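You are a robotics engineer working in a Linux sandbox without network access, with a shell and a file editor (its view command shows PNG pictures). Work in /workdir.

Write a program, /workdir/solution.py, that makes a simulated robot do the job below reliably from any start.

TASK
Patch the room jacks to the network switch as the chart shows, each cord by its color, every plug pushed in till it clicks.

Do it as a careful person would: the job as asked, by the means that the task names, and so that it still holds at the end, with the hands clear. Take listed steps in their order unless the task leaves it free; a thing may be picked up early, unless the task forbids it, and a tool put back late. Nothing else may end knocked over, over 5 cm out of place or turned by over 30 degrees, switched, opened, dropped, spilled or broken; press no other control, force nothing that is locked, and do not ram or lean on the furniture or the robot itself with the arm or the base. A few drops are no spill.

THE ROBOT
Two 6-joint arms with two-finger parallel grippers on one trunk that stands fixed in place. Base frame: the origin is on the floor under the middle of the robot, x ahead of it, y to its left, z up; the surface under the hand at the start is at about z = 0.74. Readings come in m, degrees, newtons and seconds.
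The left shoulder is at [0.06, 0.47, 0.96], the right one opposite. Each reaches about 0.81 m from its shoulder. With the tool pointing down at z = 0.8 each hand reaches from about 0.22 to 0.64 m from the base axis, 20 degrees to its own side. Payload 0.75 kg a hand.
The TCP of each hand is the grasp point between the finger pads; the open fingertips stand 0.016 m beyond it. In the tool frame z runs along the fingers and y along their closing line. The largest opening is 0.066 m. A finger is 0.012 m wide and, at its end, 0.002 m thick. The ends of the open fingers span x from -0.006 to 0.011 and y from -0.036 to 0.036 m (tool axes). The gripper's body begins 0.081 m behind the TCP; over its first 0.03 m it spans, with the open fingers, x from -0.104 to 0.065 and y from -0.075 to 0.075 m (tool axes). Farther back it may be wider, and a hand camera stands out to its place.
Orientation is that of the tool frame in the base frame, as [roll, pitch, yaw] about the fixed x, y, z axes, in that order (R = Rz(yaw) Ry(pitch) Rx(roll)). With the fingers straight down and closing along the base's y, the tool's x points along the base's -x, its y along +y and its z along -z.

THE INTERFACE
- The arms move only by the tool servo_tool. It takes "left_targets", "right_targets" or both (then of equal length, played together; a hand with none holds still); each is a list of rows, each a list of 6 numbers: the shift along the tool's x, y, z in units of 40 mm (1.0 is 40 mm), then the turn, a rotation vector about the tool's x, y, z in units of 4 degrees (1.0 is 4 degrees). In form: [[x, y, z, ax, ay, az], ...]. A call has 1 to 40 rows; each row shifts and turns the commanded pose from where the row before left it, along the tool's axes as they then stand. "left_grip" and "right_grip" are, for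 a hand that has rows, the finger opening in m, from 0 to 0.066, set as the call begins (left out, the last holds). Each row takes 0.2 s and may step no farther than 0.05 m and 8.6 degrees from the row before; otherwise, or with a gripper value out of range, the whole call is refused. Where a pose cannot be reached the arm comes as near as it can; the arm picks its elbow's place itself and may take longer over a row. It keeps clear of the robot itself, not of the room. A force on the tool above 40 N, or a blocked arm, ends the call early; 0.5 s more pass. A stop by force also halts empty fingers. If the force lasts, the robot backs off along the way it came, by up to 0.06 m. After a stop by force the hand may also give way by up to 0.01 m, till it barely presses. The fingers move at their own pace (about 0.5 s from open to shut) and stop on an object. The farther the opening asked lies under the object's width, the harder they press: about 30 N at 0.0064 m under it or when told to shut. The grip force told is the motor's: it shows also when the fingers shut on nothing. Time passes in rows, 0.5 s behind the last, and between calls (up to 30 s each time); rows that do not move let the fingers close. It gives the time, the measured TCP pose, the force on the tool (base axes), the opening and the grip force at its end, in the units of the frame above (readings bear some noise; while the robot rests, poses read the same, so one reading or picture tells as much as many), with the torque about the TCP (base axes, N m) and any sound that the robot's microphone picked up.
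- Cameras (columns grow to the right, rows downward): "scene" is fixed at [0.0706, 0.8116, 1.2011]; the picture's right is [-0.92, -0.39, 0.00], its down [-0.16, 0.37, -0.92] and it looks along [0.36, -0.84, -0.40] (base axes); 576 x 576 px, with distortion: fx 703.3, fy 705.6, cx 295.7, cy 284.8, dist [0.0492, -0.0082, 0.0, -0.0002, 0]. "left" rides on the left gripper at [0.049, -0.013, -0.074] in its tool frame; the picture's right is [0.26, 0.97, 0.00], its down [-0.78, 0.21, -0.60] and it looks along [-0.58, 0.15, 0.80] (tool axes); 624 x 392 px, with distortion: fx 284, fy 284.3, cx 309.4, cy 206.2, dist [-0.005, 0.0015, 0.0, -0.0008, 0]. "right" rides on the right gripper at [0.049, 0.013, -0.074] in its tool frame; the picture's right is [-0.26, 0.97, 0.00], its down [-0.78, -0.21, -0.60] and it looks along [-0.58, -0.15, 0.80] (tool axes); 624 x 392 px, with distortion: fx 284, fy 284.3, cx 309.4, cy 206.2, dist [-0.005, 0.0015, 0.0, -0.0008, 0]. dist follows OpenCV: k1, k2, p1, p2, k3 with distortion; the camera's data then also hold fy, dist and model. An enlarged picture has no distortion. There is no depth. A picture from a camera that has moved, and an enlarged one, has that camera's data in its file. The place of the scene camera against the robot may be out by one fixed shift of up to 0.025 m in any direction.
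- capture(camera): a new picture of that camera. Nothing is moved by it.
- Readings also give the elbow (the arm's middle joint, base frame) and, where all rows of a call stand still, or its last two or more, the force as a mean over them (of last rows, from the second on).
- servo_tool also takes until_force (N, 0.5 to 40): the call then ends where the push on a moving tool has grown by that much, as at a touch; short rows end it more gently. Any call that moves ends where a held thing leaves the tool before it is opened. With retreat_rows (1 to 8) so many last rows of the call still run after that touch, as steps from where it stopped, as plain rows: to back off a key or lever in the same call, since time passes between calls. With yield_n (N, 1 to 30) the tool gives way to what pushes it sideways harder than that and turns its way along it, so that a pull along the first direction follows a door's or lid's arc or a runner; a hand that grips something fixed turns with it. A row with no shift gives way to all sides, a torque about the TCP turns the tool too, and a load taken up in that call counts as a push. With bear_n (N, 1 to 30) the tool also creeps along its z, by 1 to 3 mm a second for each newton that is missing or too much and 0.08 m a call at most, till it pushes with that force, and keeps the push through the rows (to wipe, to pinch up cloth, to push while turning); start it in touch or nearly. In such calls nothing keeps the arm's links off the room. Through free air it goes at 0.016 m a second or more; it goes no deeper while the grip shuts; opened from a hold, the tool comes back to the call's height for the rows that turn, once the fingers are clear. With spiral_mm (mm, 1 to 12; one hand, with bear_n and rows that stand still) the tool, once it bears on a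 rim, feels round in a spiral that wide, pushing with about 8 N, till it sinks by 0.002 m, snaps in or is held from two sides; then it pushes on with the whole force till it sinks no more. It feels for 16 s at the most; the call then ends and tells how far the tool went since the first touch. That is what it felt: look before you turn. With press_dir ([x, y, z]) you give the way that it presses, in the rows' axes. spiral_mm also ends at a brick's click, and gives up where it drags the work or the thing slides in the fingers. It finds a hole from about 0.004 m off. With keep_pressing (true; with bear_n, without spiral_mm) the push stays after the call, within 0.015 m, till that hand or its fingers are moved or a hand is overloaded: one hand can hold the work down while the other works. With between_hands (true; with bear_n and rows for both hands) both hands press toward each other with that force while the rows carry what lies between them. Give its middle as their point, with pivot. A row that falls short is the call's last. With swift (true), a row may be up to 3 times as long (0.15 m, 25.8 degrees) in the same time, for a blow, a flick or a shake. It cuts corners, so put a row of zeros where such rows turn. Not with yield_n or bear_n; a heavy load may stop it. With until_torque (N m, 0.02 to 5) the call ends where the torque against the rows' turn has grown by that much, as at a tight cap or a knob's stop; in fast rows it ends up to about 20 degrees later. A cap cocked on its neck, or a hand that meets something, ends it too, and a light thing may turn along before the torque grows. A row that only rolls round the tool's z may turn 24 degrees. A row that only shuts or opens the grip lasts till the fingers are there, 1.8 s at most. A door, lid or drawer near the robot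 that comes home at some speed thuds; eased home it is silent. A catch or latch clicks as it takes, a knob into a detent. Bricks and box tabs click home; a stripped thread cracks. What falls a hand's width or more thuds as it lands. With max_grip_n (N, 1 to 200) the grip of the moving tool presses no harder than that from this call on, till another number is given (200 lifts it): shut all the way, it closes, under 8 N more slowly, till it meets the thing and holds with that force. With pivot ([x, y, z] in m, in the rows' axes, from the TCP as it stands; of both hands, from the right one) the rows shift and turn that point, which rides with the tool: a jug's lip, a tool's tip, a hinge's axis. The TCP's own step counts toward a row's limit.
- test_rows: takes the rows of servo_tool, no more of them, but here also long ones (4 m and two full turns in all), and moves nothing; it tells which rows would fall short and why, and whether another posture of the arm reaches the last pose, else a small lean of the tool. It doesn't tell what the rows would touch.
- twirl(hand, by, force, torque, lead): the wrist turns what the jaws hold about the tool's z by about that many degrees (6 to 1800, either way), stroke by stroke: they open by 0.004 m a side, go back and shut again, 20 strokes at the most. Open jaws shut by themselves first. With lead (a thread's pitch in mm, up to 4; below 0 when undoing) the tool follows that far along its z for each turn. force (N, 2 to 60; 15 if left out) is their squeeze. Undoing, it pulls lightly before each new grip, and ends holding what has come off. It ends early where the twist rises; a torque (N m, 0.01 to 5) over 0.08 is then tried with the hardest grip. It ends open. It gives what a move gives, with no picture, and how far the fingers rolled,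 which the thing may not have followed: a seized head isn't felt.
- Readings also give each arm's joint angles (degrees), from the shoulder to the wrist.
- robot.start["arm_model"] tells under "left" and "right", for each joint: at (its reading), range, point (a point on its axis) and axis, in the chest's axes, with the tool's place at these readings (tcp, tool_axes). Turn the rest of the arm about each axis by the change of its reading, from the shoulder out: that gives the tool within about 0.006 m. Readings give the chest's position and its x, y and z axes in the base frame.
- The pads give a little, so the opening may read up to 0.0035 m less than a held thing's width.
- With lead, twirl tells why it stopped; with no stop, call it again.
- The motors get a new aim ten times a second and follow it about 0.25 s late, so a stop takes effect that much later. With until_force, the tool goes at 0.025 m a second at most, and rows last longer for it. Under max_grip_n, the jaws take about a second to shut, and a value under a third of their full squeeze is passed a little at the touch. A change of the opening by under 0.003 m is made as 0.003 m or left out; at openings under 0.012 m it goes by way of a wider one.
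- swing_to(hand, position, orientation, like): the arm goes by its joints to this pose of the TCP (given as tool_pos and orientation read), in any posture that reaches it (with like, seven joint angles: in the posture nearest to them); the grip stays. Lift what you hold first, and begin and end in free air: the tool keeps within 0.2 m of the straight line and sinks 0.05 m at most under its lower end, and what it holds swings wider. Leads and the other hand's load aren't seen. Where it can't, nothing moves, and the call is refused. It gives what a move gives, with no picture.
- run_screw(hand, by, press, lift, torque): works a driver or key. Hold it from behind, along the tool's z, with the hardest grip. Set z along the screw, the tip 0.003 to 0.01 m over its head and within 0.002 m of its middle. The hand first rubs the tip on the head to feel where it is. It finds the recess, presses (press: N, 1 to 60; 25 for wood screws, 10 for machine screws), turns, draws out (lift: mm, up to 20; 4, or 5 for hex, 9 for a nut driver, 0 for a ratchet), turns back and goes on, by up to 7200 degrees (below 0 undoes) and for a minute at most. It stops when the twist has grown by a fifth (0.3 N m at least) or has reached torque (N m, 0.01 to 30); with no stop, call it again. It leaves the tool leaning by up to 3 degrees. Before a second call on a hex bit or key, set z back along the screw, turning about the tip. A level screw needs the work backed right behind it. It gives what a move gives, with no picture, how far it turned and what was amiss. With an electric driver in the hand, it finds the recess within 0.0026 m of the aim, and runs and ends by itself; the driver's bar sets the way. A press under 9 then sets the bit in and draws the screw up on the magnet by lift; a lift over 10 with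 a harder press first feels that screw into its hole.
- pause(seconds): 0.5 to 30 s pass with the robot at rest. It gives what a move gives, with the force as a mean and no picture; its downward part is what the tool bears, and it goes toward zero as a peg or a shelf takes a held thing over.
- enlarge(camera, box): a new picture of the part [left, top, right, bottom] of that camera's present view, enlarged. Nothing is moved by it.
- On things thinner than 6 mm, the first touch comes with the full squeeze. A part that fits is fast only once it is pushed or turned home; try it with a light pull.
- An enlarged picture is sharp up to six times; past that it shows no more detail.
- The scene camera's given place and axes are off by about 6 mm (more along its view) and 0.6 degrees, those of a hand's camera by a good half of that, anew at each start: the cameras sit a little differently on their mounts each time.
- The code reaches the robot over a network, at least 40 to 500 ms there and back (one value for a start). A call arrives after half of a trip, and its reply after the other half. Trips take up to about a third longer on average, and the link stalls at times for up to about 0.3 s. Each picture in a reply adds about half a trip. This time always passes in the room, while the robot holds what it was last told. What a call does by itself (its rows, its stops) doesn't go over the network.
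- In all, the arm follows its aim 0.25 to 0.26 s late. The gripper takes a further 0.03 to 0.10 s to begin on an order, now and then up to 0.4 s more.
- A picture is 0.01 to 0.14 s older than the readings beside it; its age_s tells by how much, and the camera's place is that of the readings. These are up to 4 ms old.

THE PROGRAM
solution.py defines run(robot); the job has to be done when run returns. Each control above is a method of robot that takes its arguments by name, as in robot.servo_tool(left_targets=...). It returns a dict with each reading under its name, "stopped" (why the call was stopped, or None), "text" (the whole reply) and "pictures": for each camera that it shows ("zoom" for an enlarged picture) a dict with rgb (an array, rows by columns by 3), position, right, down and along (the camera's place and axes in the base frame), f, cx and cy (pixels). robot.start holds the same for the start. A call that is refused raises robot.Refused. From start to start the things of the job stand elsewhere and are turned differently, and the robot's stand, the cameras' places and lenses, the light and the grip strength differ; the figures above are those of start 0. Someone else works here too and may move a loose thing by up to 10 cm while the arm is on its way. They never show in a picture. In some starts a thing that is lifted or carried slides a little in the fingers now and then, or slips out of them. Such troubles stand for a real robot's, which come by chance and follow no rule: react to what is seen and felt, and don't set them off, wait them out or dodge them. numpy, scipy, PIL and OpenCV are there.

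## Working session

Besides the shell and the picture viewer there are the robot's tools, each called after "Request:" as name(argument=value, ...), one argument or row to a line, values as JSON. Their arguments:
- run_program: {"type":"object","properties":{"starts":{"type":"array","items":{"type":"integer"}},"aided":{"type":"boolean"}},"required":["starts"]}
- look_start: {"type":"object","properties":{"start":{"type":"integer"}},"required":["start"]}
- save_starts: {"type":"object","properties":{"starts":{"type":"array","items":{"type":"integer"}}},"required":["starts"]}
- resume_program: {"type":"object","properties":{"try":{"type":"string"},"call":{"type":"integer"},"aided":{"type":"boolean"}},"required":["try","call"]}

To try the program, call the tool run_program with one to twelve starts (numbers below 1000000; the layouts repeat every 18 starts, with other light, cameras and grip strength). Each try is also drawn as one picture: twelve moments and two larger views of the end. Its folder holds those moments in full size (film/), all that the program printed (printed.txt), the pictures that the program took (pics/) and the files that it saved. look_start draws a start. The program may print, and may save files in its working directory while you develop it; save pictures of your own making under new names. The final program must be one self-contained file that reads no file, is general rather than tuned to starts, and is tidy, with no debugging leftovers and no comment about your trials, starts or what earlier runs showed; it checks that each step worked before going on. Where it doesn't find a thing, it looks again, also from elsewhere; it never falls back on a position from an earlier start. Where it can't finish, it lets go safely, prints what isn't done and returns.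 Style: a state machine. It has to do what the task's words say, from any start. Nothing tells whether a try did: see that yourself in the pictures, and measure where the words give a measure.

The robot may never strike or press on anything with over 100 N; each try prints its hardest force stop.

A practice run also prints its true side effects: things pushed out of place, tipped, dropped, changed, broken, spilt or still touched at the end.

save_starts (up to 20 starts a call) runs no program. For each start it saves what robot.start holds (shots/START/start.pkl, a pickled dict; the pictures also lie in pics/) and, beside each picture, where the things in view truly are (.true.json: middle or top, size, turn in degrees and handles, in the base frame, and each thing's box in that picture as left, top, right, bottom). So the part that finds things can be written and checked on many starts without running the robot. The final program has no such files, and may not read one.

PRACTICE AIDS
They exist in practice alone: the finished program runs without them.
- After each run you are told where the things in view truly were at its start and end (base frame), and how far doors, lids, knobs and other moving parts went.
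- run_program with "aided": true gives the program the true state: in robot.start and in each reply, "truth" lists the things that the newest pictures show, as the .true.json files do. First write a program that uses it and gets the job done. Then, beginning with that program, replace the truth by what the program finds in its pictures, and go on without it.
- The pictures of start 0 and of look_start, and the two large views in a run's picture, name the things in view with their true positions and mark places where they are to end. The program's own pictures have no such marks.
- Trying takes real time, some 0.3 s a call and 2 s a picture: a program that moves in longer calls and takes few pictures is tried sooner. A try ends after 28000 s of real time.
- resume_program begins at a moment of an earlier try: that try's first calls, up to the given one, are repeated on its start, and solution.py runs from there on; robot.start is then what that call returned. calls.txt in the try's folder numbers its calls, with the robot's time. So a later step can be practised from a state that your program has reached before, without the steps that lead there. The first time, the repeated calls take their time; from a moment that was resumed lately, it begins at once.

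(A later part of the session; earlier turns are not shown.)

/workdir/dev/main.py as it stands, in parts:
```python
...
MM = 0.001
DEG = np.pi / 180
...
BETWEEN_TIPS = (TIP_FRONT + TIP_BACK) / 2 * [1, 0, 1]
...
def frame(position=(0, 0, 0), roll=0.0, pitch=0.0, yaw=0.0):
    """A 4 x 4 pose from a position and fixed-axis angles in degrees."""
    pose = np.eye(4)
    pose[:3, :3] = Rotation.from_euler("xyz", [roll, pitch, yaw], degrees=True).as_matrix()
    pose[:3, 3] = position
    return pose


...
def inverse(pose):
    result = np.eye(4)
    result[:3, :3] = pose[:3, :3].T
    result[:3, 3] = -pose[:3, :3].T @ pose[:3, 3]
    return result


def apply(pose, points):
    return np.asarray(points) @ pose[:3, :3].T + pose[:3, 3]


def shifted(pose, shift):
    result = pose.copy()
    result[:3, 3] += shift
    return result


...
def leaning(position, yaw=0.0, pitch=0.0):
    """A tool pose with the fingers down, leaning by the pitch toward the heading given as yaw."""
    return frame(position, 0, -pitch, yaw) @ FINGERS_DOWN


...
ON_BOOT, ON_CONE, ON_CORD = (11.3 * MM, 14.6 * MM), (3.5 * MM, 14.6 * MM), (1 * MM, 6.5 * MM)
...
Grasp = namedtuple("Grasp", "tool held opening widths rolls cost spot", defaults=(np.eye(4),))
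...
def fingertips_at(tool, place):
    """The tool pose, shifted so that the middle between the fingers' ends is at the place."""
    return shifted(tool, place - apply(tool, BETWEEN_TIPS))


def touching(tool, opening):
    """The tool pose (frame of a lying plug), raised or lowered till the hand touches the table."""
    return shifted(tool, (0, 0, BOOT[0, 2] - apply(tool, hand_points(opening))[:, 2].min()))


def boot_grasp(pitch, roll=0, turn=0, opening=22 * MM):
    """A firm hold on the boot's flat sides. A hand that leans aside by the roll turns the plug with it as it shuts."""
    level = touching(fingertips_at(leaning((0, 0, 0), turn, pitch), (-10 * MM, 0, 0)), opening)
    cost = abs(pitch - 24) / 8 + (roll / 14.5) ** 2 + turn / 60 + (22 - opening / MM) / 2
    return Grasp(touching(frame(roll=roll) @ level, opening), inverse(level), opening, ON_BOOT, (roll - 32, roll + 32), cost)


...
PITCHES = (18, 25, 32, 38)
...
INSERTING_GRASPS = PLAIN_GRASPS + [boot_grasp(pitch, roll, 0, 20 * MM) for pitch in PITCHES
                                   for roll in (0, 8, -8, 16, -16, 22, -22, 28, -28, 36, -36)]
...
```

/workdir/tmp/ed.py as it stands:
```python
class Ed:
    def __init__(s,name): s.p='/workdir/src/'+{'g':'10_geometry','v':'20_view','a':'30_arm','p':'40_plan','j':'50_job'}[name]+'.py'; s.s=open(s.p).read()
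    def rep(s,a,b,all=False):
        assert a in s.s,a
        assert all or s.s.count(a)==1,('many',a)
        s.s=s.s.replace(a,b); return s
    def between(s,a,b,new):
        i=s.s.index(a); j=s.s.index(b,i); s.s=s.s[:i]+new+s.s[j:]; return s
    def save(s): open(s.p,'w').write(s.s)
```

View /workdir/tmp/m.png

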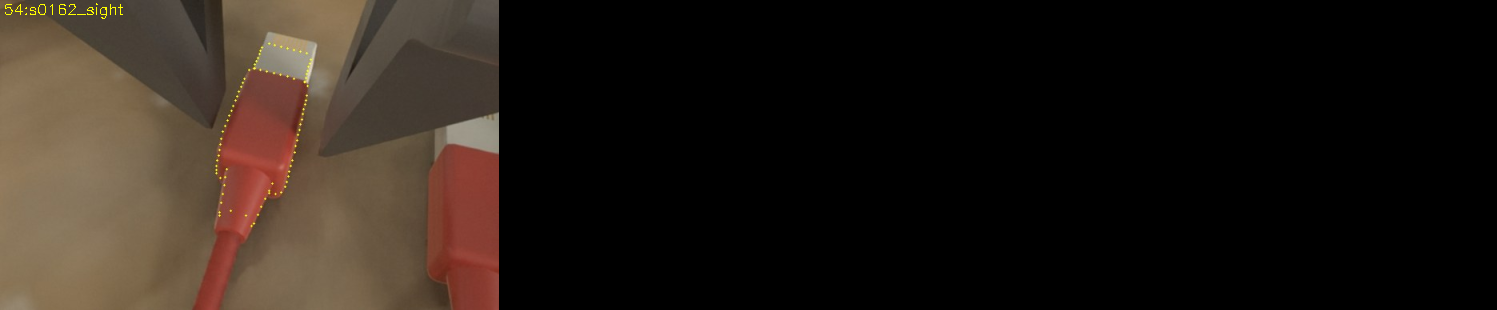

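```bash
cd /workdir; cat tmp/z2.py; cat dev/dbg.py | head -30; cat dev/e12.py; sed -n 142,174p src/20_view.py; sed -n 435,483p src/20_view.py
```

```text
import sys; sys.path.insert(0,'/workdir/tmp'); sys.path.insert(0,'/workdir/dev')
from corp import *
import main
from v1 import arms,CH,R
A=arms(0); ims=[]
def sn(name,v,items=()):
    im=draw(v,items); cv2.putText(im,tag,(3,14),0,.5,(255,255,255),1); ims.append(im)
main.snap=sn; main.note=lambda *a: print(tag,*a)
for a in sys.argv[1:]:
  s,ns=a.split(':'); C=corpus(glob.glob(f'/workdir/tmp/corpus/*_start{s}.pkl')[0].split('/')[-1][:-4])
  for n in map(int,ns.split(',')):
    e=C[n]; tag=f'{s}:{n}'; c=R(); c.panel=e['panel']; t=Table(A,c); t.filled=e['filled']
    arm=A[e['arm']=='right']; arm.joints=e['joints']; arm.errors=e['errors']; pl=e['plan']
    plan=Plan(arm,Plug(*pl['plug']),pl['jack'],Grasp(*pl['grasp']),None,0); t0=time.time()
    w=t.way_in(plan,viewof(e),e['seen']@frame(roll=-roll_of(e['seen']))); print('   ',w is not None,round(time.time()-t0,1))
mont(ims,4,scale=.62)
import sys; sys.path.insert(0,'/workdir/dev')
from main import *; import pickle,time
np.set_printoptions(precision=2,suppress=True,linewidth=170)
def vec(T): return to_vector(T)/spread(1,1)
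def rpy(T): return np.r_[T[:3,3]*1000,Rotation.from_matrix(T[:3,:3]).as_euler('xyz',degrees=True)]
def toolof(r,h): return frame(r[h+'_tool_pos'],*r[h+'_orientation'])
def draw(v,items,gamma=0.7,mask=False):
    im=(255*(v.rgb[...,::-1]/255.)**gamma).astype(np.uint8).copy()
    if mask: im[v.clear<.5,0]=120
    for P,col in items:
        for p in v.project(P): cv2.circle(im,tuple(p.round().astype(int)),1 if v.focal>500 else 0,col,-1)
    return im[::-1,::-1].copy()
def mont(ims,cols=3,out='/workdir/tmp/m.png',scale=1):
    if scale!=1: ims=[cv2.resize(i,None,fx=scale,fy=scale,interpolation=cv2.INTER_AREA) for i in ims]
    H=max(i.shape[0] for i in ims);W=max(i.shape[1] for i in ims); rows=(len(ims)+cols-1)//cols
    M=np.zeros((rows*H,cols*W,3),np.uint8)
    for k,i in enumerate(ims): M[k//cols*H:k//cols*H+i.shape[0],k%cols*W:k%cols*W+i.shape[1]]=i
    cv2.imwrite(out,M)
KINDS = ["spiral", "circle", "tiltUN", "tiltDN", "tiltUF", "tiltDF", "plain"]
class Trial(Job):
    def at(self, depth, across=(0, 0), lead=(0, 0), tilt=0.0):
        corner = frame((NOSE[1, 0], lead[0] * NOSE[1, 1], lead[1] * NOSE[1, 2]))
        return plug_in(self.jack, depth, across) @ corner @ frame(pitch=tilt * lead[1], yaw=-tilt * lead[0]) @ inverse(corner) @ inverse(self.held)
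    def f(self, x, y=0, z=0):
        return self.jack[:3, :3] @ [x, y, z]
    def aim(self):
        arm = self.arm; rng = np.random.default_rng(5)
        for k in range(28):
            kind = KINDS[k % len(KINDS)]
            lead = np.zeros(2); tilt = 0
            if kind.startswith("tilt"):
                lead = np.array([arm.side * (1 if kind[5] == "N" else -1), 1 if kind[4] == "U" else -1]); tilt = 6.0
            off = -1.7 * MM * lead
            arm.travel(self.at(-11 * MM, off, lead, tilt), step=6 * MM)
            self.sight_held()
            ok = self.sight_jack(4 * MM, spread(1.5, (0.5, 1.5, 0.5)))
            e = rng.uniform(-1.3, 1.3, 2) * MM; arm.clicked = False
            note("TRIAL", k, kind, ok, (e / MM).round(1))
            if kind == "spiral":
                arm.travel(self.at(-3 * MM, e), step=3 * MM, free=False)
                r = self.robot.servo_tool(**{arm.name + "_targets": [[0] * 6] * 3}, bear_n=8, spiral_mm=4, press_dir=(arm.pose[:3, :3].T @ self.f(1)).tolist())
                arm.read(r); arm.command = arm.joints + arm.slack(arm.joints)[0]; show_tip(self, "spiral")
            else:
                arm.travel(self.at(-4 * MM, e + off, lead, tilt), self.at(1 * MM, e + off, lead, tilt), step=3 * MM, free=False); show_tip(self, "in")
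                if kind == "plain":
                    arm.press([self.at(1.5 * MM, e)], [self.f(3)]); show_tip(self, "3")
                    arm.press([self.at(self.depth_read() + MM, e)], [self.f(6)]); show_tip(self, "6")
                elif kind == "circle":
                    t = np.arange(30) * 36 * DEG; rad = np.minimum(1, np.arange(30) / 20) * np.minimum(1, np.arange(29, -1, -1) / 3)
                    c = np.column_stack([np.cos(t), np.sin(t)]) * rad[:, None]
                    arm.press([self.at(1.5 * MM, e + 2 * MM * p) for p in c], [self.f(4.5, *(2 * p)) for p in c]); show_tip(self, "circle")
                else:
                    s = np.linspace(0, 1, 8)
                    arm.press([self.at(1 * MM, e + off, lead, tilt)] * 2 + [self.at(1.5 * MM, e + off * (1 - 2 * u), lead, tilt) for u in s], [self.f(4)] * 2 + [self.f(4.5, *(2.5 * u * lead)) for u in s]); show_tip(self, "slid")
                    arm.press([self.at(2.5 * MM, e - off * (1 - u), lead, tilt * (1 - u)) for u in s], [self.f(4.5 + 1.5 * u, *(2.5 * (1 - u) * lead)) for u in s]); show_tip(self, "straight")
            if not arm.clicked:
                arm.press([self.at(min(self.depth_read() + MM, 5 * MM), e)], [self.f(7)]); show_tip(self, "7")
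            v = arm.look_closely(apply(self.held, grid([-10, 20], [-12, 12], [-5, 12]) * MM)); snap("end_" + kind, v)
            note("RESULT", k, kind, (e / MM).round(1), round(self.depth_read() / MM, 1), arm.clicked, [t for t in truths(self, self.plan.plug.colour) if t[0][2] > 0.77])
            if arm.clicked:
                arm.press([self.at(6 * MM)] * 4, [self.f(-x) for x in (8, 14, 19, 23)]); arm.relax()
            else:
                arm.relax()
            arm.travel(self.at(-4 * MM), step=4 * MM, free=False)
        raise SystemExit
def run(robot):
    robot = Recorder(robot)
    try: Trial(robot).run()
    except SystemExit: pass
    except Exception: note(_tb.format_exc()); raise
    finally: robot.close()
def fit_pose(views, outline, pose, deviations, reaches_mm, prior=None):
    """Fits a thing's pose in the tool frame to its edges.

    outline(view, pose) lists the Edges to look for. Returns the pose, the share of the expected
    edge points that were found where the pose puts them, and their number.
    """
    prior = pose if prior is None else prior
    good = expected = 0
    for reach in reaches_mm:
        matches = [(view, *edges.search(view, pose, reach * MM))
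                   for view in views for edges in outline(view, pose) if len(edges.points)]
        expected = sum(match[4] for match in matches)
        for _ in range(4):
            normal = np.diag(deviations ** -2.0)
            gradient = normal @ to_vector(inverse(prior) @ pose)
            good = 0
            for view, points, pixels, normals, _count in matches:
                to_camera = inverse(view.mount) @ pose
                local = apply(to_camera, points)
                depth = np.maximum(local[:, 2:], 4 * MM)
                error = ((view.project(apply(pose, points)) - pixels) * normals).sum(1)
                lever = np.hstack([normals, -(normals * local[:, :2]).sum(1, keepdims=True) / depth])
                lever = lever * view.focal / depth @ to_camera[:3, :3]
                jacobian = np.hstack([lever, np.cross(points, lever)])
                scale = np.maximum(0.5, 0.25 * reach * MM * view.focal / depth[:, 0])
                weight = 0.5 / (scale ** 2 + error ** 2) * (abs(error) < 6 * scale)
                normal += jacobian.T @ (jacobian * weight[:, None])
                gradient += jacobian.T @ (weight * error)
                good += (abs(error) < np.maximum(1.0, 0.15 * MM * view.focal / depth[:, 0])).sum()
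            pose = pose @ from_vector(-np.linalg.solve(normal, gradient))
    return pose, good / max(expected, 1), good


def plug_outlines(eye, spacing):
    """The visible outlines of the boot and of the nose."""
    nose = box_outline(eye, NOSE, NOSE_ROUNDING, spacing)
    return (unhidden(eye, box_outline(eye, BOOT, BOOT_ROUNDING, spacing)),
            unhidden(eye, [part[nose[0][:, 0] > 1 * MM] for part in nose]))


def plug_by_colour(colour):
    def outline(view, pose):
        boot, nose = plug_outlines(view.eye(pose), 1.0 * MM)
        return [Edges(*boot, -view.likeness(colour), "step", 0.05), Edges(*nose, -view.likeness("grey"), "step", 0.05)]
    return outline


def plug_by_contrast(masked, depth=0.0):
    """All edges of a plug whose nose may be this deep in a jack."""
    def outline(view, pose):
        eye = view.eye(pose)
        boot, nose = plug_outlines(eye, 0.8 * MM)
        parts = [boot, unhidden(eye, cone_outline(eye, 1.0 * MM)), unhidden(eye, corner_outline(eye, BOOT, BOOT_ROUNDING))]
        edges = [Edges(*part, view.tone, "any", 0.1, masked) for part in parts + [nose] * (depth < 1.5 * MM)]
        if view.focal * MM > 6 * np.linalg.norm(eye) and eye[2] > BOOT[1, 2] and depth < 1.5 * MM:
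            edges.append(Edges(*unhidden(eye, contact_outline()), view.tone[..., 2], "step", 0.1, masked))
        return edges
    return outline


def rate_plug(view, colour, pose, shifts):
    """How well a plug explains the picture (up to 1) at the pose, moved by each of the shifts (tool axes)."""
    eye = view.eye(pose)
    boot, nose = plug_outlines(eye, 3.5 * MM)
    in_boot = grid([-20, -14, -8, -3], [-4.5, 0, 4.5], [-3, 5]) * MM
    in_nose = grid([2, 5, 8, 11], [-4, 0, 4], [-2, 4]) * MM
    in_cone = grid([-34, -31, -28, -25], [-1, 1], [1]) * MM
    off_boot, off_nose = boot[0] + 2.2 * MM * boot[2], nose[0] + 2.2 * MM * nose[2]
    parts = ((in_boot[~behind_box(eye, in_boot, NOSE)], colour, 0.4),
             (in_nose[~behind_box(eye, in_nose, BOOT)], "grey", 0.45),
             (in_cone, colour, 0.15),
             (off_boot[~behind_box(eye, off_boot, CONE)], colour, -0.45),
             (off_nose, colour, -0.1), (off_nose, "grey", -0.15))
    rating = np.zeros(len(shifts))
    for points, name, weight in parts:
        if len(points):
            pixels = view.project(apply(pose, points) + shifts[:, None])
            clear = sample(view.clear, pixels)
            rating += weight * (sample(view.likeness(name), pixels) * clear).sum(1) / np.maximum(clear.sum(1), 0.55 * len(points))
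    return rating
```

```bash
cd /workdir; cat tmp/corpus.py dev/corp.py; ls tmp/corpus | tr '\n' ' '; df -h /workdir | tail -1; grep -n "Resum\|resum" -l dev/*.py tmp/*.py; cat runs/029_start41/solution.py | tail -40
```

```text
# corpus.py RUN_startS : replays a run with its own solution.py and keeps the state at every picture
import sys,pickle,glob,os,cv2,numpy as np,importlib.util
d=glob.glob('/workdir/runs/'+sys.argv[1])[0]; L=[e for e in pickle.load(open(d+'/log.pkl','rb')) if e[1]!='keep']
spec=importlib.util.spec_from_file_location('old',d+'/solution.py'); M=importlib.util.module_from_spec(spec); sys.modules['old']=M; spec.loader.exec_module(M)
fs=sorted(glob.glob(d+'/pics/*.png'),key=lambda f:int(os.path.basename(f).split('_')[0])); fs=[f for f in fs if not os.path.basename(f).startswith('000')]
F={e[0]:f for e,f in zip([e for e in L if e[1] in('capture','enlarge')],fs)}
out={}
class Done(BaseException): pass
class R:
    class Refused(Exception): pass
    def __init__(s):
        s.n=0; s.start=dict(L[0][3]); s.start['pictures']={c:dict(L[0][3]['pictures'][c],rgb=cv2.imread(f'{d}/pics/000_{c}.png')[...,::-1].copy()) for c in('left','right')}
    def __getattr__(s,name):
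        def call(**k):
            s.n+=1
            if s.n>=len(L): raise Done
            n,nm,kk,r=L[s.n]
            if nm!=name: print('diverged',n,nm,name); raise Done
            r=dict(r)
            if n in F:
                r['pictures']={c:dict(p,rgb=cv2.imread(F[n])[...,::-1].copy()) for c,p in r['pictures'].items()}
                j=job; a=j.arm; fr=sys._getframe(); names=[]
                while fr: names.append(fr.f_code.co_name); fr=fr.f_back
                p=j.plan
                out[n]=dict(file=F[n],cam={k:v for k,v in list(r['pictures'].values())[0].items() if k!='rgb'},names=names[1:5],arm=a.name,tool=a.pose,mount=a.mount,opening=a.opening,cast=a.cast,errors=a.errors,joints=a.joints,
                    panel=j.calibration and j.panel,filled=j.table and dict(j.table.filled),plugs=j.table and [tuple(q) for q in j.table.plugs],seen=j.seen,held=j.held,jack=j.jack,
                    plan=p and dict(plug=tuple(p.plug),jack=p.jack,grasp=tuple(p.grasp),resting=p.resting))
            else: r['pictures']={}
            return r
        return call
job=M.Job(R())
try: job.run()
except Done: pass
pickle.dump(out,open('/workdir/tmp/corpus/'+sys.argv[1]+'.pkl','wb')); print(sys.argv[1],len(out),job.robot.n,len(L))
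import sys; sys.path.insert(0,'/workdir/dev')
from dbg import *
import glob,os
_C={}
def corpus(name):
    if name not in _C: _C[name]=pickle.load(open(f'/workdir/tmp/corpus/{name}.pkl','rb'))
    return _C[name]
def viewof(e): return View(dict(e['cam'],rgb=cv2.imread(e['file'])[...,::-1].copy()),e['mount'],e['opening'],e['cast'])
def surveys(C):
    "groups of scan calls, and the first entry after each"
    groups=[];cur=[];ks=sorted(C)
    for i,n in enumerate(ks):
        e=C[n]
        if 'survey' in e['names'][:2] and e['names'][0]=='look':
            if cur and len(e['plugs'])==0 and len(C[cur[-1]]['plugs'])>0: groups.append((cur,None)); cur=[]
            cur.append(n)
        elif 'survey' not in e['names'] and 'spot_plugs' not in e['names'] and 'loose_plugs' not in e['names'] and cur: groups.append((cur,n)); cur=[]
    if cur: groups.append((cur,None))
    return groups
def topimage(top,items=(),sc=1.0):
    pal=np.array([[255,80,0],[0,0,255],[0,200,0],[0,220,255]],np.float32)
    im=np.clip(top.colours@pal+(top.steepness>0)[...,None]*60*(1-top.colours.sum(2,keepdims=True)),0,255).astype(np.uint8)
    im=cv2.resize(im,None,fx=sc,fy=sc)
    for P,col,r in items:
        for p in apply(inverse(top.origin),P)[...,1::-1].reshape(-1,2)/top.CELL*sc: cv2.circle(im,tuple(p.round().astype(int)),r,col,-1 if r<2 else 1)
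    return im[::-1,::-1].copy()
027_start34.pkl 027_start35.pkl 027_start36.pkl 027_start37.pkl 027_start38.pkl 027_start39.pkl 027_start40.pkl 027_start41.pkl 027_start42.pkl 027_start43.pkl 027_start44.pkl 027_start45.pkl 030_start46.pkl 030_start47.pkl 030_start48.pkl 030_start49.pkl /dev/vda        252G  7.1G   75G   9% /
        mis=[(0,-2,0),(0,3,0),(0,-5,0),(0,5,0),(0,-7.5,0),(0,-1,3.5),(0,-1,-3.5),(2.5,-1,0)]
        trials=[(m,v) for m in mis for v in variants]
        note('REACH',np.linalg.norm(arm.wrist(arm.pose)))
        for k,(m,v) in enumerate(trials):
            try:
                if k:
                    arm.travel(self.jack_lookouts()[0]@inverse(self.held),step=8*MM)
                    self.sight_held(); self.sight_jack(13*MM,spread(5,(1,2,1))); self.aim()
                true=self.jack; h=rpy(inverse(self.plan.grasp.held)@self.held)
                self.jack=true@frame(roll=m[0],pitch=m[1],yaw=m[2])
                arm.travel(self.tool_at_jack(-8*MM),step=3*MM)
                Job.enter(self)
                line=f"{self.depth_read()/MM:.1f} |"
                if v=='light': arm.read(self.robot.servo_tool(**{arm.name+'_targets':[[0]*6]*3,arm.name+'_grip':0.0},max_grip_n=14))
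                s=np.arange(1,17); th=60*DEG*s; env=np.minimum(1,s[::-1]/3-1/3)
                for force in (7,11,15,19,23,27):
                    d=min(self.depth_read()+MM,SEATED_DEPTH); A=4*(v=='rock4'); mid=frame((-3*MM,0,0))
                    ok=arm.press([self.jack@frame((d/2,0,0))@frame(pitch=A*np.sin(22.5*DEG*k))@frame((d/2-NOSE[1,0],0,0))@inverse(self.held) for k in s],[self.jack[:3,:3]@(force,4*e*np.cos(t),4*e*np.sin(t)) for t,e in zip(th,env)])
                    line+=f" {self.depth_read()/MM:.1f}"+('' if ok else '!')
                    if arm.clicked or self.depth_read()<2*MM: break
                note('TRIAL',m,v,h[[0,2,4]],line,force if arm.clicked else 'NO',round(np.linalg.norm(arm.force)))
                self.jack=true; arm.relax(); line=''
                if v=='light': arm.read(self.robot.servo_tool(**{arm.name+'_targets':[[0]*6]*3,arm.name+'_grip':0.0},max_grip_n=200))
                for force in (8,13,18,23,28,28,28):
                    if self.depth_read()<-1*MM: break
                    goal=self.tool_at_jack(self.depth_read()-MM)
                    arm.press([goal]*6,[self.jack[:3,:3]@(-force,3*np.cos(t),3*np.sin(t)) for t in th[:6]]); line+=f" {self.depth_read()/MM:.1f}"
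                note('  out',line); arm.relax()
                if self.depth_read()>-8*MM: self.back_out()
            except Setback as e:
                note('TRIAL',m,v,'setback',e)
                if 'hold' in str(e) or 'badly' in str(e): break
        self.report=lambda:0
        return None
def run(robot):
    robot = Recorder(robot)
    try: Bench(robot).run()
    except SystemError: note('CUT OFF')
    except Exception: note(_tb.format_exc()); raise
    finally: robot.close()
```

```bash
cd /workdir; for s in 47 50 51 52 53 54 55 56 57 58 60 61; do echo -n "$s:$(ls runs/031_start$s/pics 2>/dev/null | wc -l) "; done; echo; cp -r src old/src_031; (for s in 50 61 55 58; do python3 tmp/corpus.py 031_start$s; done > tmp/c1.txt 2>&1 &) ; (for s in 52 57 54 60; do python3 tmp/corpus.py 031_start$s; done > tmp/c2.txt 2>&1 &); sleep 2; cat tmp/v1.py; head -30 runs/029_start41/calls.txt | cut -c1-200; grep -n "class Bench" -B25 -A12 runs/029_start41/solution.py | cut -c1-220
```

```text
47:380 50:1070 51:360 52:1358 53:500 54:1302 55:356 56:656 57:1204 58:536 60:1136 61:1190 
# offline plan test on the true layouts
import sys,json,pickle,time; sys.path.insert(0,'/workdir/dev')
import main; from main import *
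PAN={0:(.466,.125),1:(.516,.175),2:(.466,.025),3:(.516,.125),4:(.516,.025),5:(.466,.025),6:(.416,.125),7:(.416,.175),8:(.466,-.025),9:(.466,.125),10:(.466,.125),11:(.516,.175),12:(.416,.175),13:(.466,-.025),14:(.416,.025),15:(.466,.025),16:(.466,-.025),17:(.516,.175)}
CH={"blue": (0, 6), "red": (1, 8), "green": (3, 7), "yellow": (5, 10)}
def layout(s):
    T={}
    for cam in ('scene','left','right'):
        for t in json.load(open(f'/workdir/shots/{s}/pics/000_{cam}.true.json'))['things']:
            if t['name'].endswith(' plug') and t['name'].split()[0] in CH: T[t['name'],tuple(t['centre'])]=t
    out=[]
    for t in T.values():
        c=t['name'].split()[0]; y=t['yaw']+90; want=95 if c in('blue','green') else -85
        if abs(wrap(y-want))>90: y+=180
        out.append(Plug(c,frame((*t['centre'][:2],LYING_Z),yaw=wrap(y))@frame((0.0116,0,0)),0))
    return out
class R: pass
def arms(s):
    r=R(); r.start=pickle.load(open(f'/workdir/shots/{s}/start.pkl','rb')); return [Arm(r,n) for n in('left','right')]
if __name__=='__main__':
  A=arms(0)
  for s in map(int,sys.argv[1:]) if sys.argv[1:] else range(18):
    P=frame((*PAN[s],JACK_Z)); C=R(); C.panel=P; t=Table(A,C); t.top=TopView(P); t.top.eyes=[np.array([.2,0,1.])]; t.plugs=layout(s); line=[]; t0=time.time(); n=len(t.plugs)
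    while t.plugs:
        p=t.next_plan(CH)
        if not p: line.append('STUCK '+str([(q.colour,rpy(inverse(P)@q.pose)[[0,1,5]]) for q in t.plugs])); break
        g=Rotation.from_matrix((p.grasp.tool@FINGERS_DOWN)[:3,:3]).as_euler('XYZ',degrees=True).round()
        reach=np.linalg.norm(p.arm.wrist(t.at_jack(p.jack,.012)@inverse(p.grasp.held)))
        line.append(f"{p.plug.colour[0]}{p.jack}{p.arm.name[0].upper()}p{-g[1]:.0f}"+(f"r{g[0]:.0f}" if abs(g[0])>1 else '')+(f"~{reach*100:.0f}" if reach>.545 and p.resting is None else '')+('*(%.0f,%.0f,%.0f)'%tuple(rpy(inverse(P)@p.resting)[[0,1,5]]) if p.resting is not None else ''))
        t.plugs=[q for q in t.plugs if q is not p.plug]
        if p.resting is None: t.filled[p.jack]=p.plug.colour
        else: t.plugs.append(Plug(p.plug.colour,p.resting,0)); t.tried.append(p)
        if len(line)>18: break
    print(s,n,' '.join(line),f'{time.time()-t0:.0f}s',flush=True)
1 3.8 s servo_tool
2 6.8 s servo_tool
3 7.0 s capture
4 9.6 s servo_tool
5 9.7 s capture
6 11.9 s servo_tool
7 12.0 s capture
8 15.2 s servo_tool
9 15.3 s capture
10 19.2 s servo_tool
11 19.3 s capture
12 21.7 s servo_tool
13 21.8 s capture
14 26.0 s servo_tool
15 30.8 s servo_tool
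16 30.9 s capture
17 33.1 s servo_tool
18 33.2 s capture
19 36.2 s servo_tool
20 36.4 s capture
21 40.2 s servo_tool
22 40.3 s capture
23 42.5 s servo_tool
24 42.5 s capture
25 45.2 s servo_tool
26 45.4 s enlarge
27 45.7 s enlarge
28 48.3 s servo_tool
29 48.4 s enlarge
30 50.3 s servo_tool
1965-
1966-    def lay_back(self):
1967-        """Lays the plug where it was taken or, if the arm can't get there, down where it is."""
1968-        arm, plan, held = self.arm, self.plan, self.held
1969-        if self.jack is not None:
1970-            if arm.clicked and distance(arm.pose @ held, plug_in(self.jack, SEATED_DEPTH)) < 6 * MM:
1971-                return self.release
1972-            self.back_out()
1973-        self.held = None
1974-        try:
1975-            self.put_down(inverse(plan.grasp.tool), plan.plug.pose @ frame((-self.retreat, 0, 0)))
1976-        except Setback:
1977-            here = lying_plug(plan.plug.colour, arm.pose @ held).pose
1978-            self.put_down(held, shifted(here, (min(0, self.panel[0, 3] - 80 * MM - here[0, 3]), 0, 0)))
1979-        return self.recover
1980-
1981-    def withdraw(self):
1982-        for arm in self.nearest_first:
1983-            self.park(arm)
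1984-        return None
1985-
1986-
1987-def run(robot):
1988-    Job(robot).run()
1989-import random
1990:class Bench(Job):
1991-    def enter(self):
1992-        arm=self.arm; _STATE['most']=1500
1993-        variants=['cone4','rock4','light']; self.table.clearance=lambda *a:1
1994-        mis=[(0,-2,0),(0,3,0),(0,-5,0),(0,5,0),(0,-7.5,0),(0,-1,3.5),(0,-1,-3.5),(2.5,-1,0)]
1995-        trials=[(m,v) for m in mis for v in variants]
1996-        note('REACH',np.linalg.norm(arm.wrist(arm.pose)))
1997-        for k,(m,v) in enumerate(trials):
1998-            try:
1999-                if k:
2000-                    arm.travel(self.jack_lookouts()[0]@inverse(self.held),step=8*MM)
2001-                    self.sight_held(); self.sight_jack(13*MM,spread(5,(1,2,1))); self.aim()
2002-                true=self.jack; h=rpy(inverse(self.plan.grasp.held)@self.held)
```

```bash
cd /workdir; cat tmp/c1.txt tmp/c2.txt; cat > tmp/e1.py <<'EOF'
from ed import Ed
p=Ed('p')
p.between('def boot_grasp(','def cone_pinch','''def boot_grasp(pitch, roll=0, turn=0, opening=22 * MM, skew=0):
    """A firm hold on the boot's flat sides. A hand that is rolled or skewed against the plug turns it as it shuts."""
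    middle = (-10 * MM, 0, 0)
    level, askew = (touching(fingertips_at(leaning(middle, turn, pitch), middle), opening),
                    fingertips_at(frame(roll=roll) @ leaning(middle, turn + skew, pitch), middle))
    tool = shifted(askew, (0, -np.sin(roll * DEG) * apply(level, BETWEEN_TIPS)[2], 0))
    cost = abs(pitch - 24) / 8 + (roll / 14.5) ** 2 + turn / 60 + max(0, 22 - opening / MM) / 2 + abs(skew) / 7
    return Grasp(touching(tool, opening), inverse(level), opening, ON_BOOT, (roll - 32, roll + 32), cost)


''')
p.rep('''                                   for roll in (0, 8, -8, 16, -16, 22, -22, 28, -28, 36, -36)]
''','''                                   for roll in (0, 8, -8, 16, -16, 22, -22, 28, -28, 36, -36)]
INSERTING_GRASPS += [boot_grasp(pitch, 0, 0, (22 + abs(skew) / 3) * MM, skew) for pitch in PITCHES for skew in (12, -12, 24, -24)]
''')
p.save()
EOF
cd tmp; python3 - <<'EOF'
import sys; sys.path.insert(0,'/workdir/dev')
import main,pickle
pickle.dump([tuple(g) for g in main.INSERTING_GRASPS+main.MOVING_GRASPS],open('g_old.pkl','wb'))
EOF
cd ..; (cd tmp; python3 v1.py > v_old.txt 2>&1); cat tmp/v_old.txt
```

```text
0 8 g7Lp18r-22 g3Lp18 r1Lp18 r8Lp25r-8~55 b6Rp18*(-160,-40,89) b6Lp25 y5Lp18 b0Rp18*(-175,-40,86) b0Lp18 y10Lp18r-13*(-145,-180,-86) y10Rp18 13s
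1 8 r1Lp-18r13*(-115,100,-118) r1Lp18r8 g7Lp-0r-32*(-145,-80,83) g7Lp18r-8 r8Lp25 b6Lp25 g3Lp25 y5Lp25 b0Lp18 y10Lp38~57 25s
2 8 g7Rp25r-16 g3Rp18*(-130,40,84) g3Lp18 r1Lp-0r32*(-115,100,-84) r1Lp25r8 r8Lp18*(-130,-100,-84) r8Rp18 b6Rp32 y5Lp25 b0Rp18*(-160,60,98) b0Lp18 y10Lp18*(-175,-80,-92) y10Rp18 18s
3 8 r1Lp18 r8Lp38r-8~56 g7Lp18r-8~58 g3Lp18 y5Lp25 b6Lp-18*(-160,60,105) b6Lp32 b0Rp32*(-190,-0,99) b0Lp25 y10Lp18*(-205,-200,-92) y10Rp25~55 19s
4 8 r1Lp-0r32*(-115,140,-65) r1Lp25 r8Lp18*(-145,-100,-65) r8Rp25 g7Rp25r-8 g3Rp32*(-130,80,82) g3Lp25 b6Rp38 b0Rp18*(-175,60,88) b0Lp18 y10Lp18r13*(-145,-100,-71) y10Rp18 STUCK [('yellow', array([-23.4,  -5.5, -97. ]))] 37s
5 8 r1Lp18r8 r8Lp18*(-130,-100,-94) r8Rp18 g7Rp32r-16 g3Rp18*(-130,40,80) g3Lp18 b6Rp32 y5Lp25 b0Rp18*(-160,60,97) b0Lp18 y10Lp32*(-130,-120,-102) y10Rp18 18s
6 8 g7Lp18r-8 g3Lp25 r1Lp-0*(-115,80,-113) r1Lp25 r8Lp32 y5Lp25r-8 b6Rp38~58 b0Rp18r13*(-160,-40,90) b0Lp18 y10Lp32r-28~57 14s
7 8 r1Lp-34r13*(-115,120,-120) r1Lp18r8 r8Lp25 g7Lp18r-28 g3Lp18r-8 y5Lp-0r24*(-115,-0,-89) y5Lp25 y10Lp32 b6Lp25 b0Lp18r16 33s
8 8 g7Rp25r-8 g3Rp18*(-115,100,75) g3Lp25 r1Lp18r16 r8Lp18*(-130,-40,-78) r8Rp18 y5Lp32~55 b6Rp18 y10Rp25 b0Rp18r13*(-160,80,84) b0Lp18 23s
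9 8 r1Lp38r8 r8Lp38 g7Rp38r-8~58 g3Rp18*(-115,-40,86) g3Lp18 b6Lp25 y5Lp25 b0Lp25 y10Lp38~58 14s
10 8 g7Lp-0r-32*(-115,-20,76) g7Lp25 g3Lp25 r1Lp-0r32*(-115,140,-85) r1Lp25r8 r8Lp38 y5Lp32 b6Lp25 y10Lp18r-13*(-160,-180,-72) y10Rp25 b0Lp25r16 26s
11 8 g7Rp34r-13*(-115,-60,50) g7Lp18r-8 g3Lp25 r1Lp-0r26*(-115,100,-84) r1Lp25r16 r8Lp38 y5Lp38r16 y10Lp38~57 b6Lp25 b0Lp18 42s
12 8 g7Lp-0r-24*(-100,-60,84) g7Lp25r-8 g3Lp25 y5Lp25 b6Lp18 y10Lp38 b0Lp18r16 r8Lp-18r13*(-115,-0,-100) r8Lp25 STUCK [('red', array([ -25. ,   53.6, -100. ]))] 35s
13 8 r1Lp18r22 r8Lp18r13*(-130,-60,-80) r8Rp25 g7Rp25r-22 g3Rp18*(-145,120,98) g3Lp25 y5Lp38 y10Rp18 b6Rp25 b0Rp18r13*(-175,80,89) b0Lp18 28s
14 6 g7Rp25r-22 g3Rp18r-13*(-115,20,74) g3Lp18 r1Lp18r22 r8Lp18*(-130,-60,-74) r8Rp18 b6Rp25r8 y5Lp25 13s
15 8 r1Lp18r16 g7Rp18r-16 g3Rp18*(-130,60,93) g3Lp18 r8Lp18*(-115,-100,-83) r8Rp18 y5Lp25 b6Rp25r8 y10Rp18r8 b0Rp18*(-145,20,67) b0Lp25 25s
16 8 r1Lp18r22 r8Lp18r13*(-130,-60,-82) r8Rp25 g7Rp25r-8 g3Rp18*(-130,100,85) g3Lp25 b6Rp25r8 y5Lp38 b0Rp18r13*(-145,80,73) b0Lp25 y10Lp18*(-175,-40,-92) y10Rp18 12s
17 8 r1Lp25r16 r8Lp38 g7Rp34r-13*(-145,-40,73) g7Rp32*(-145,-40,73) g7Lp25 b6Lp25 g3Lp25 y5Lp25 b0Lp18 y10Lp38~57 21s
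```

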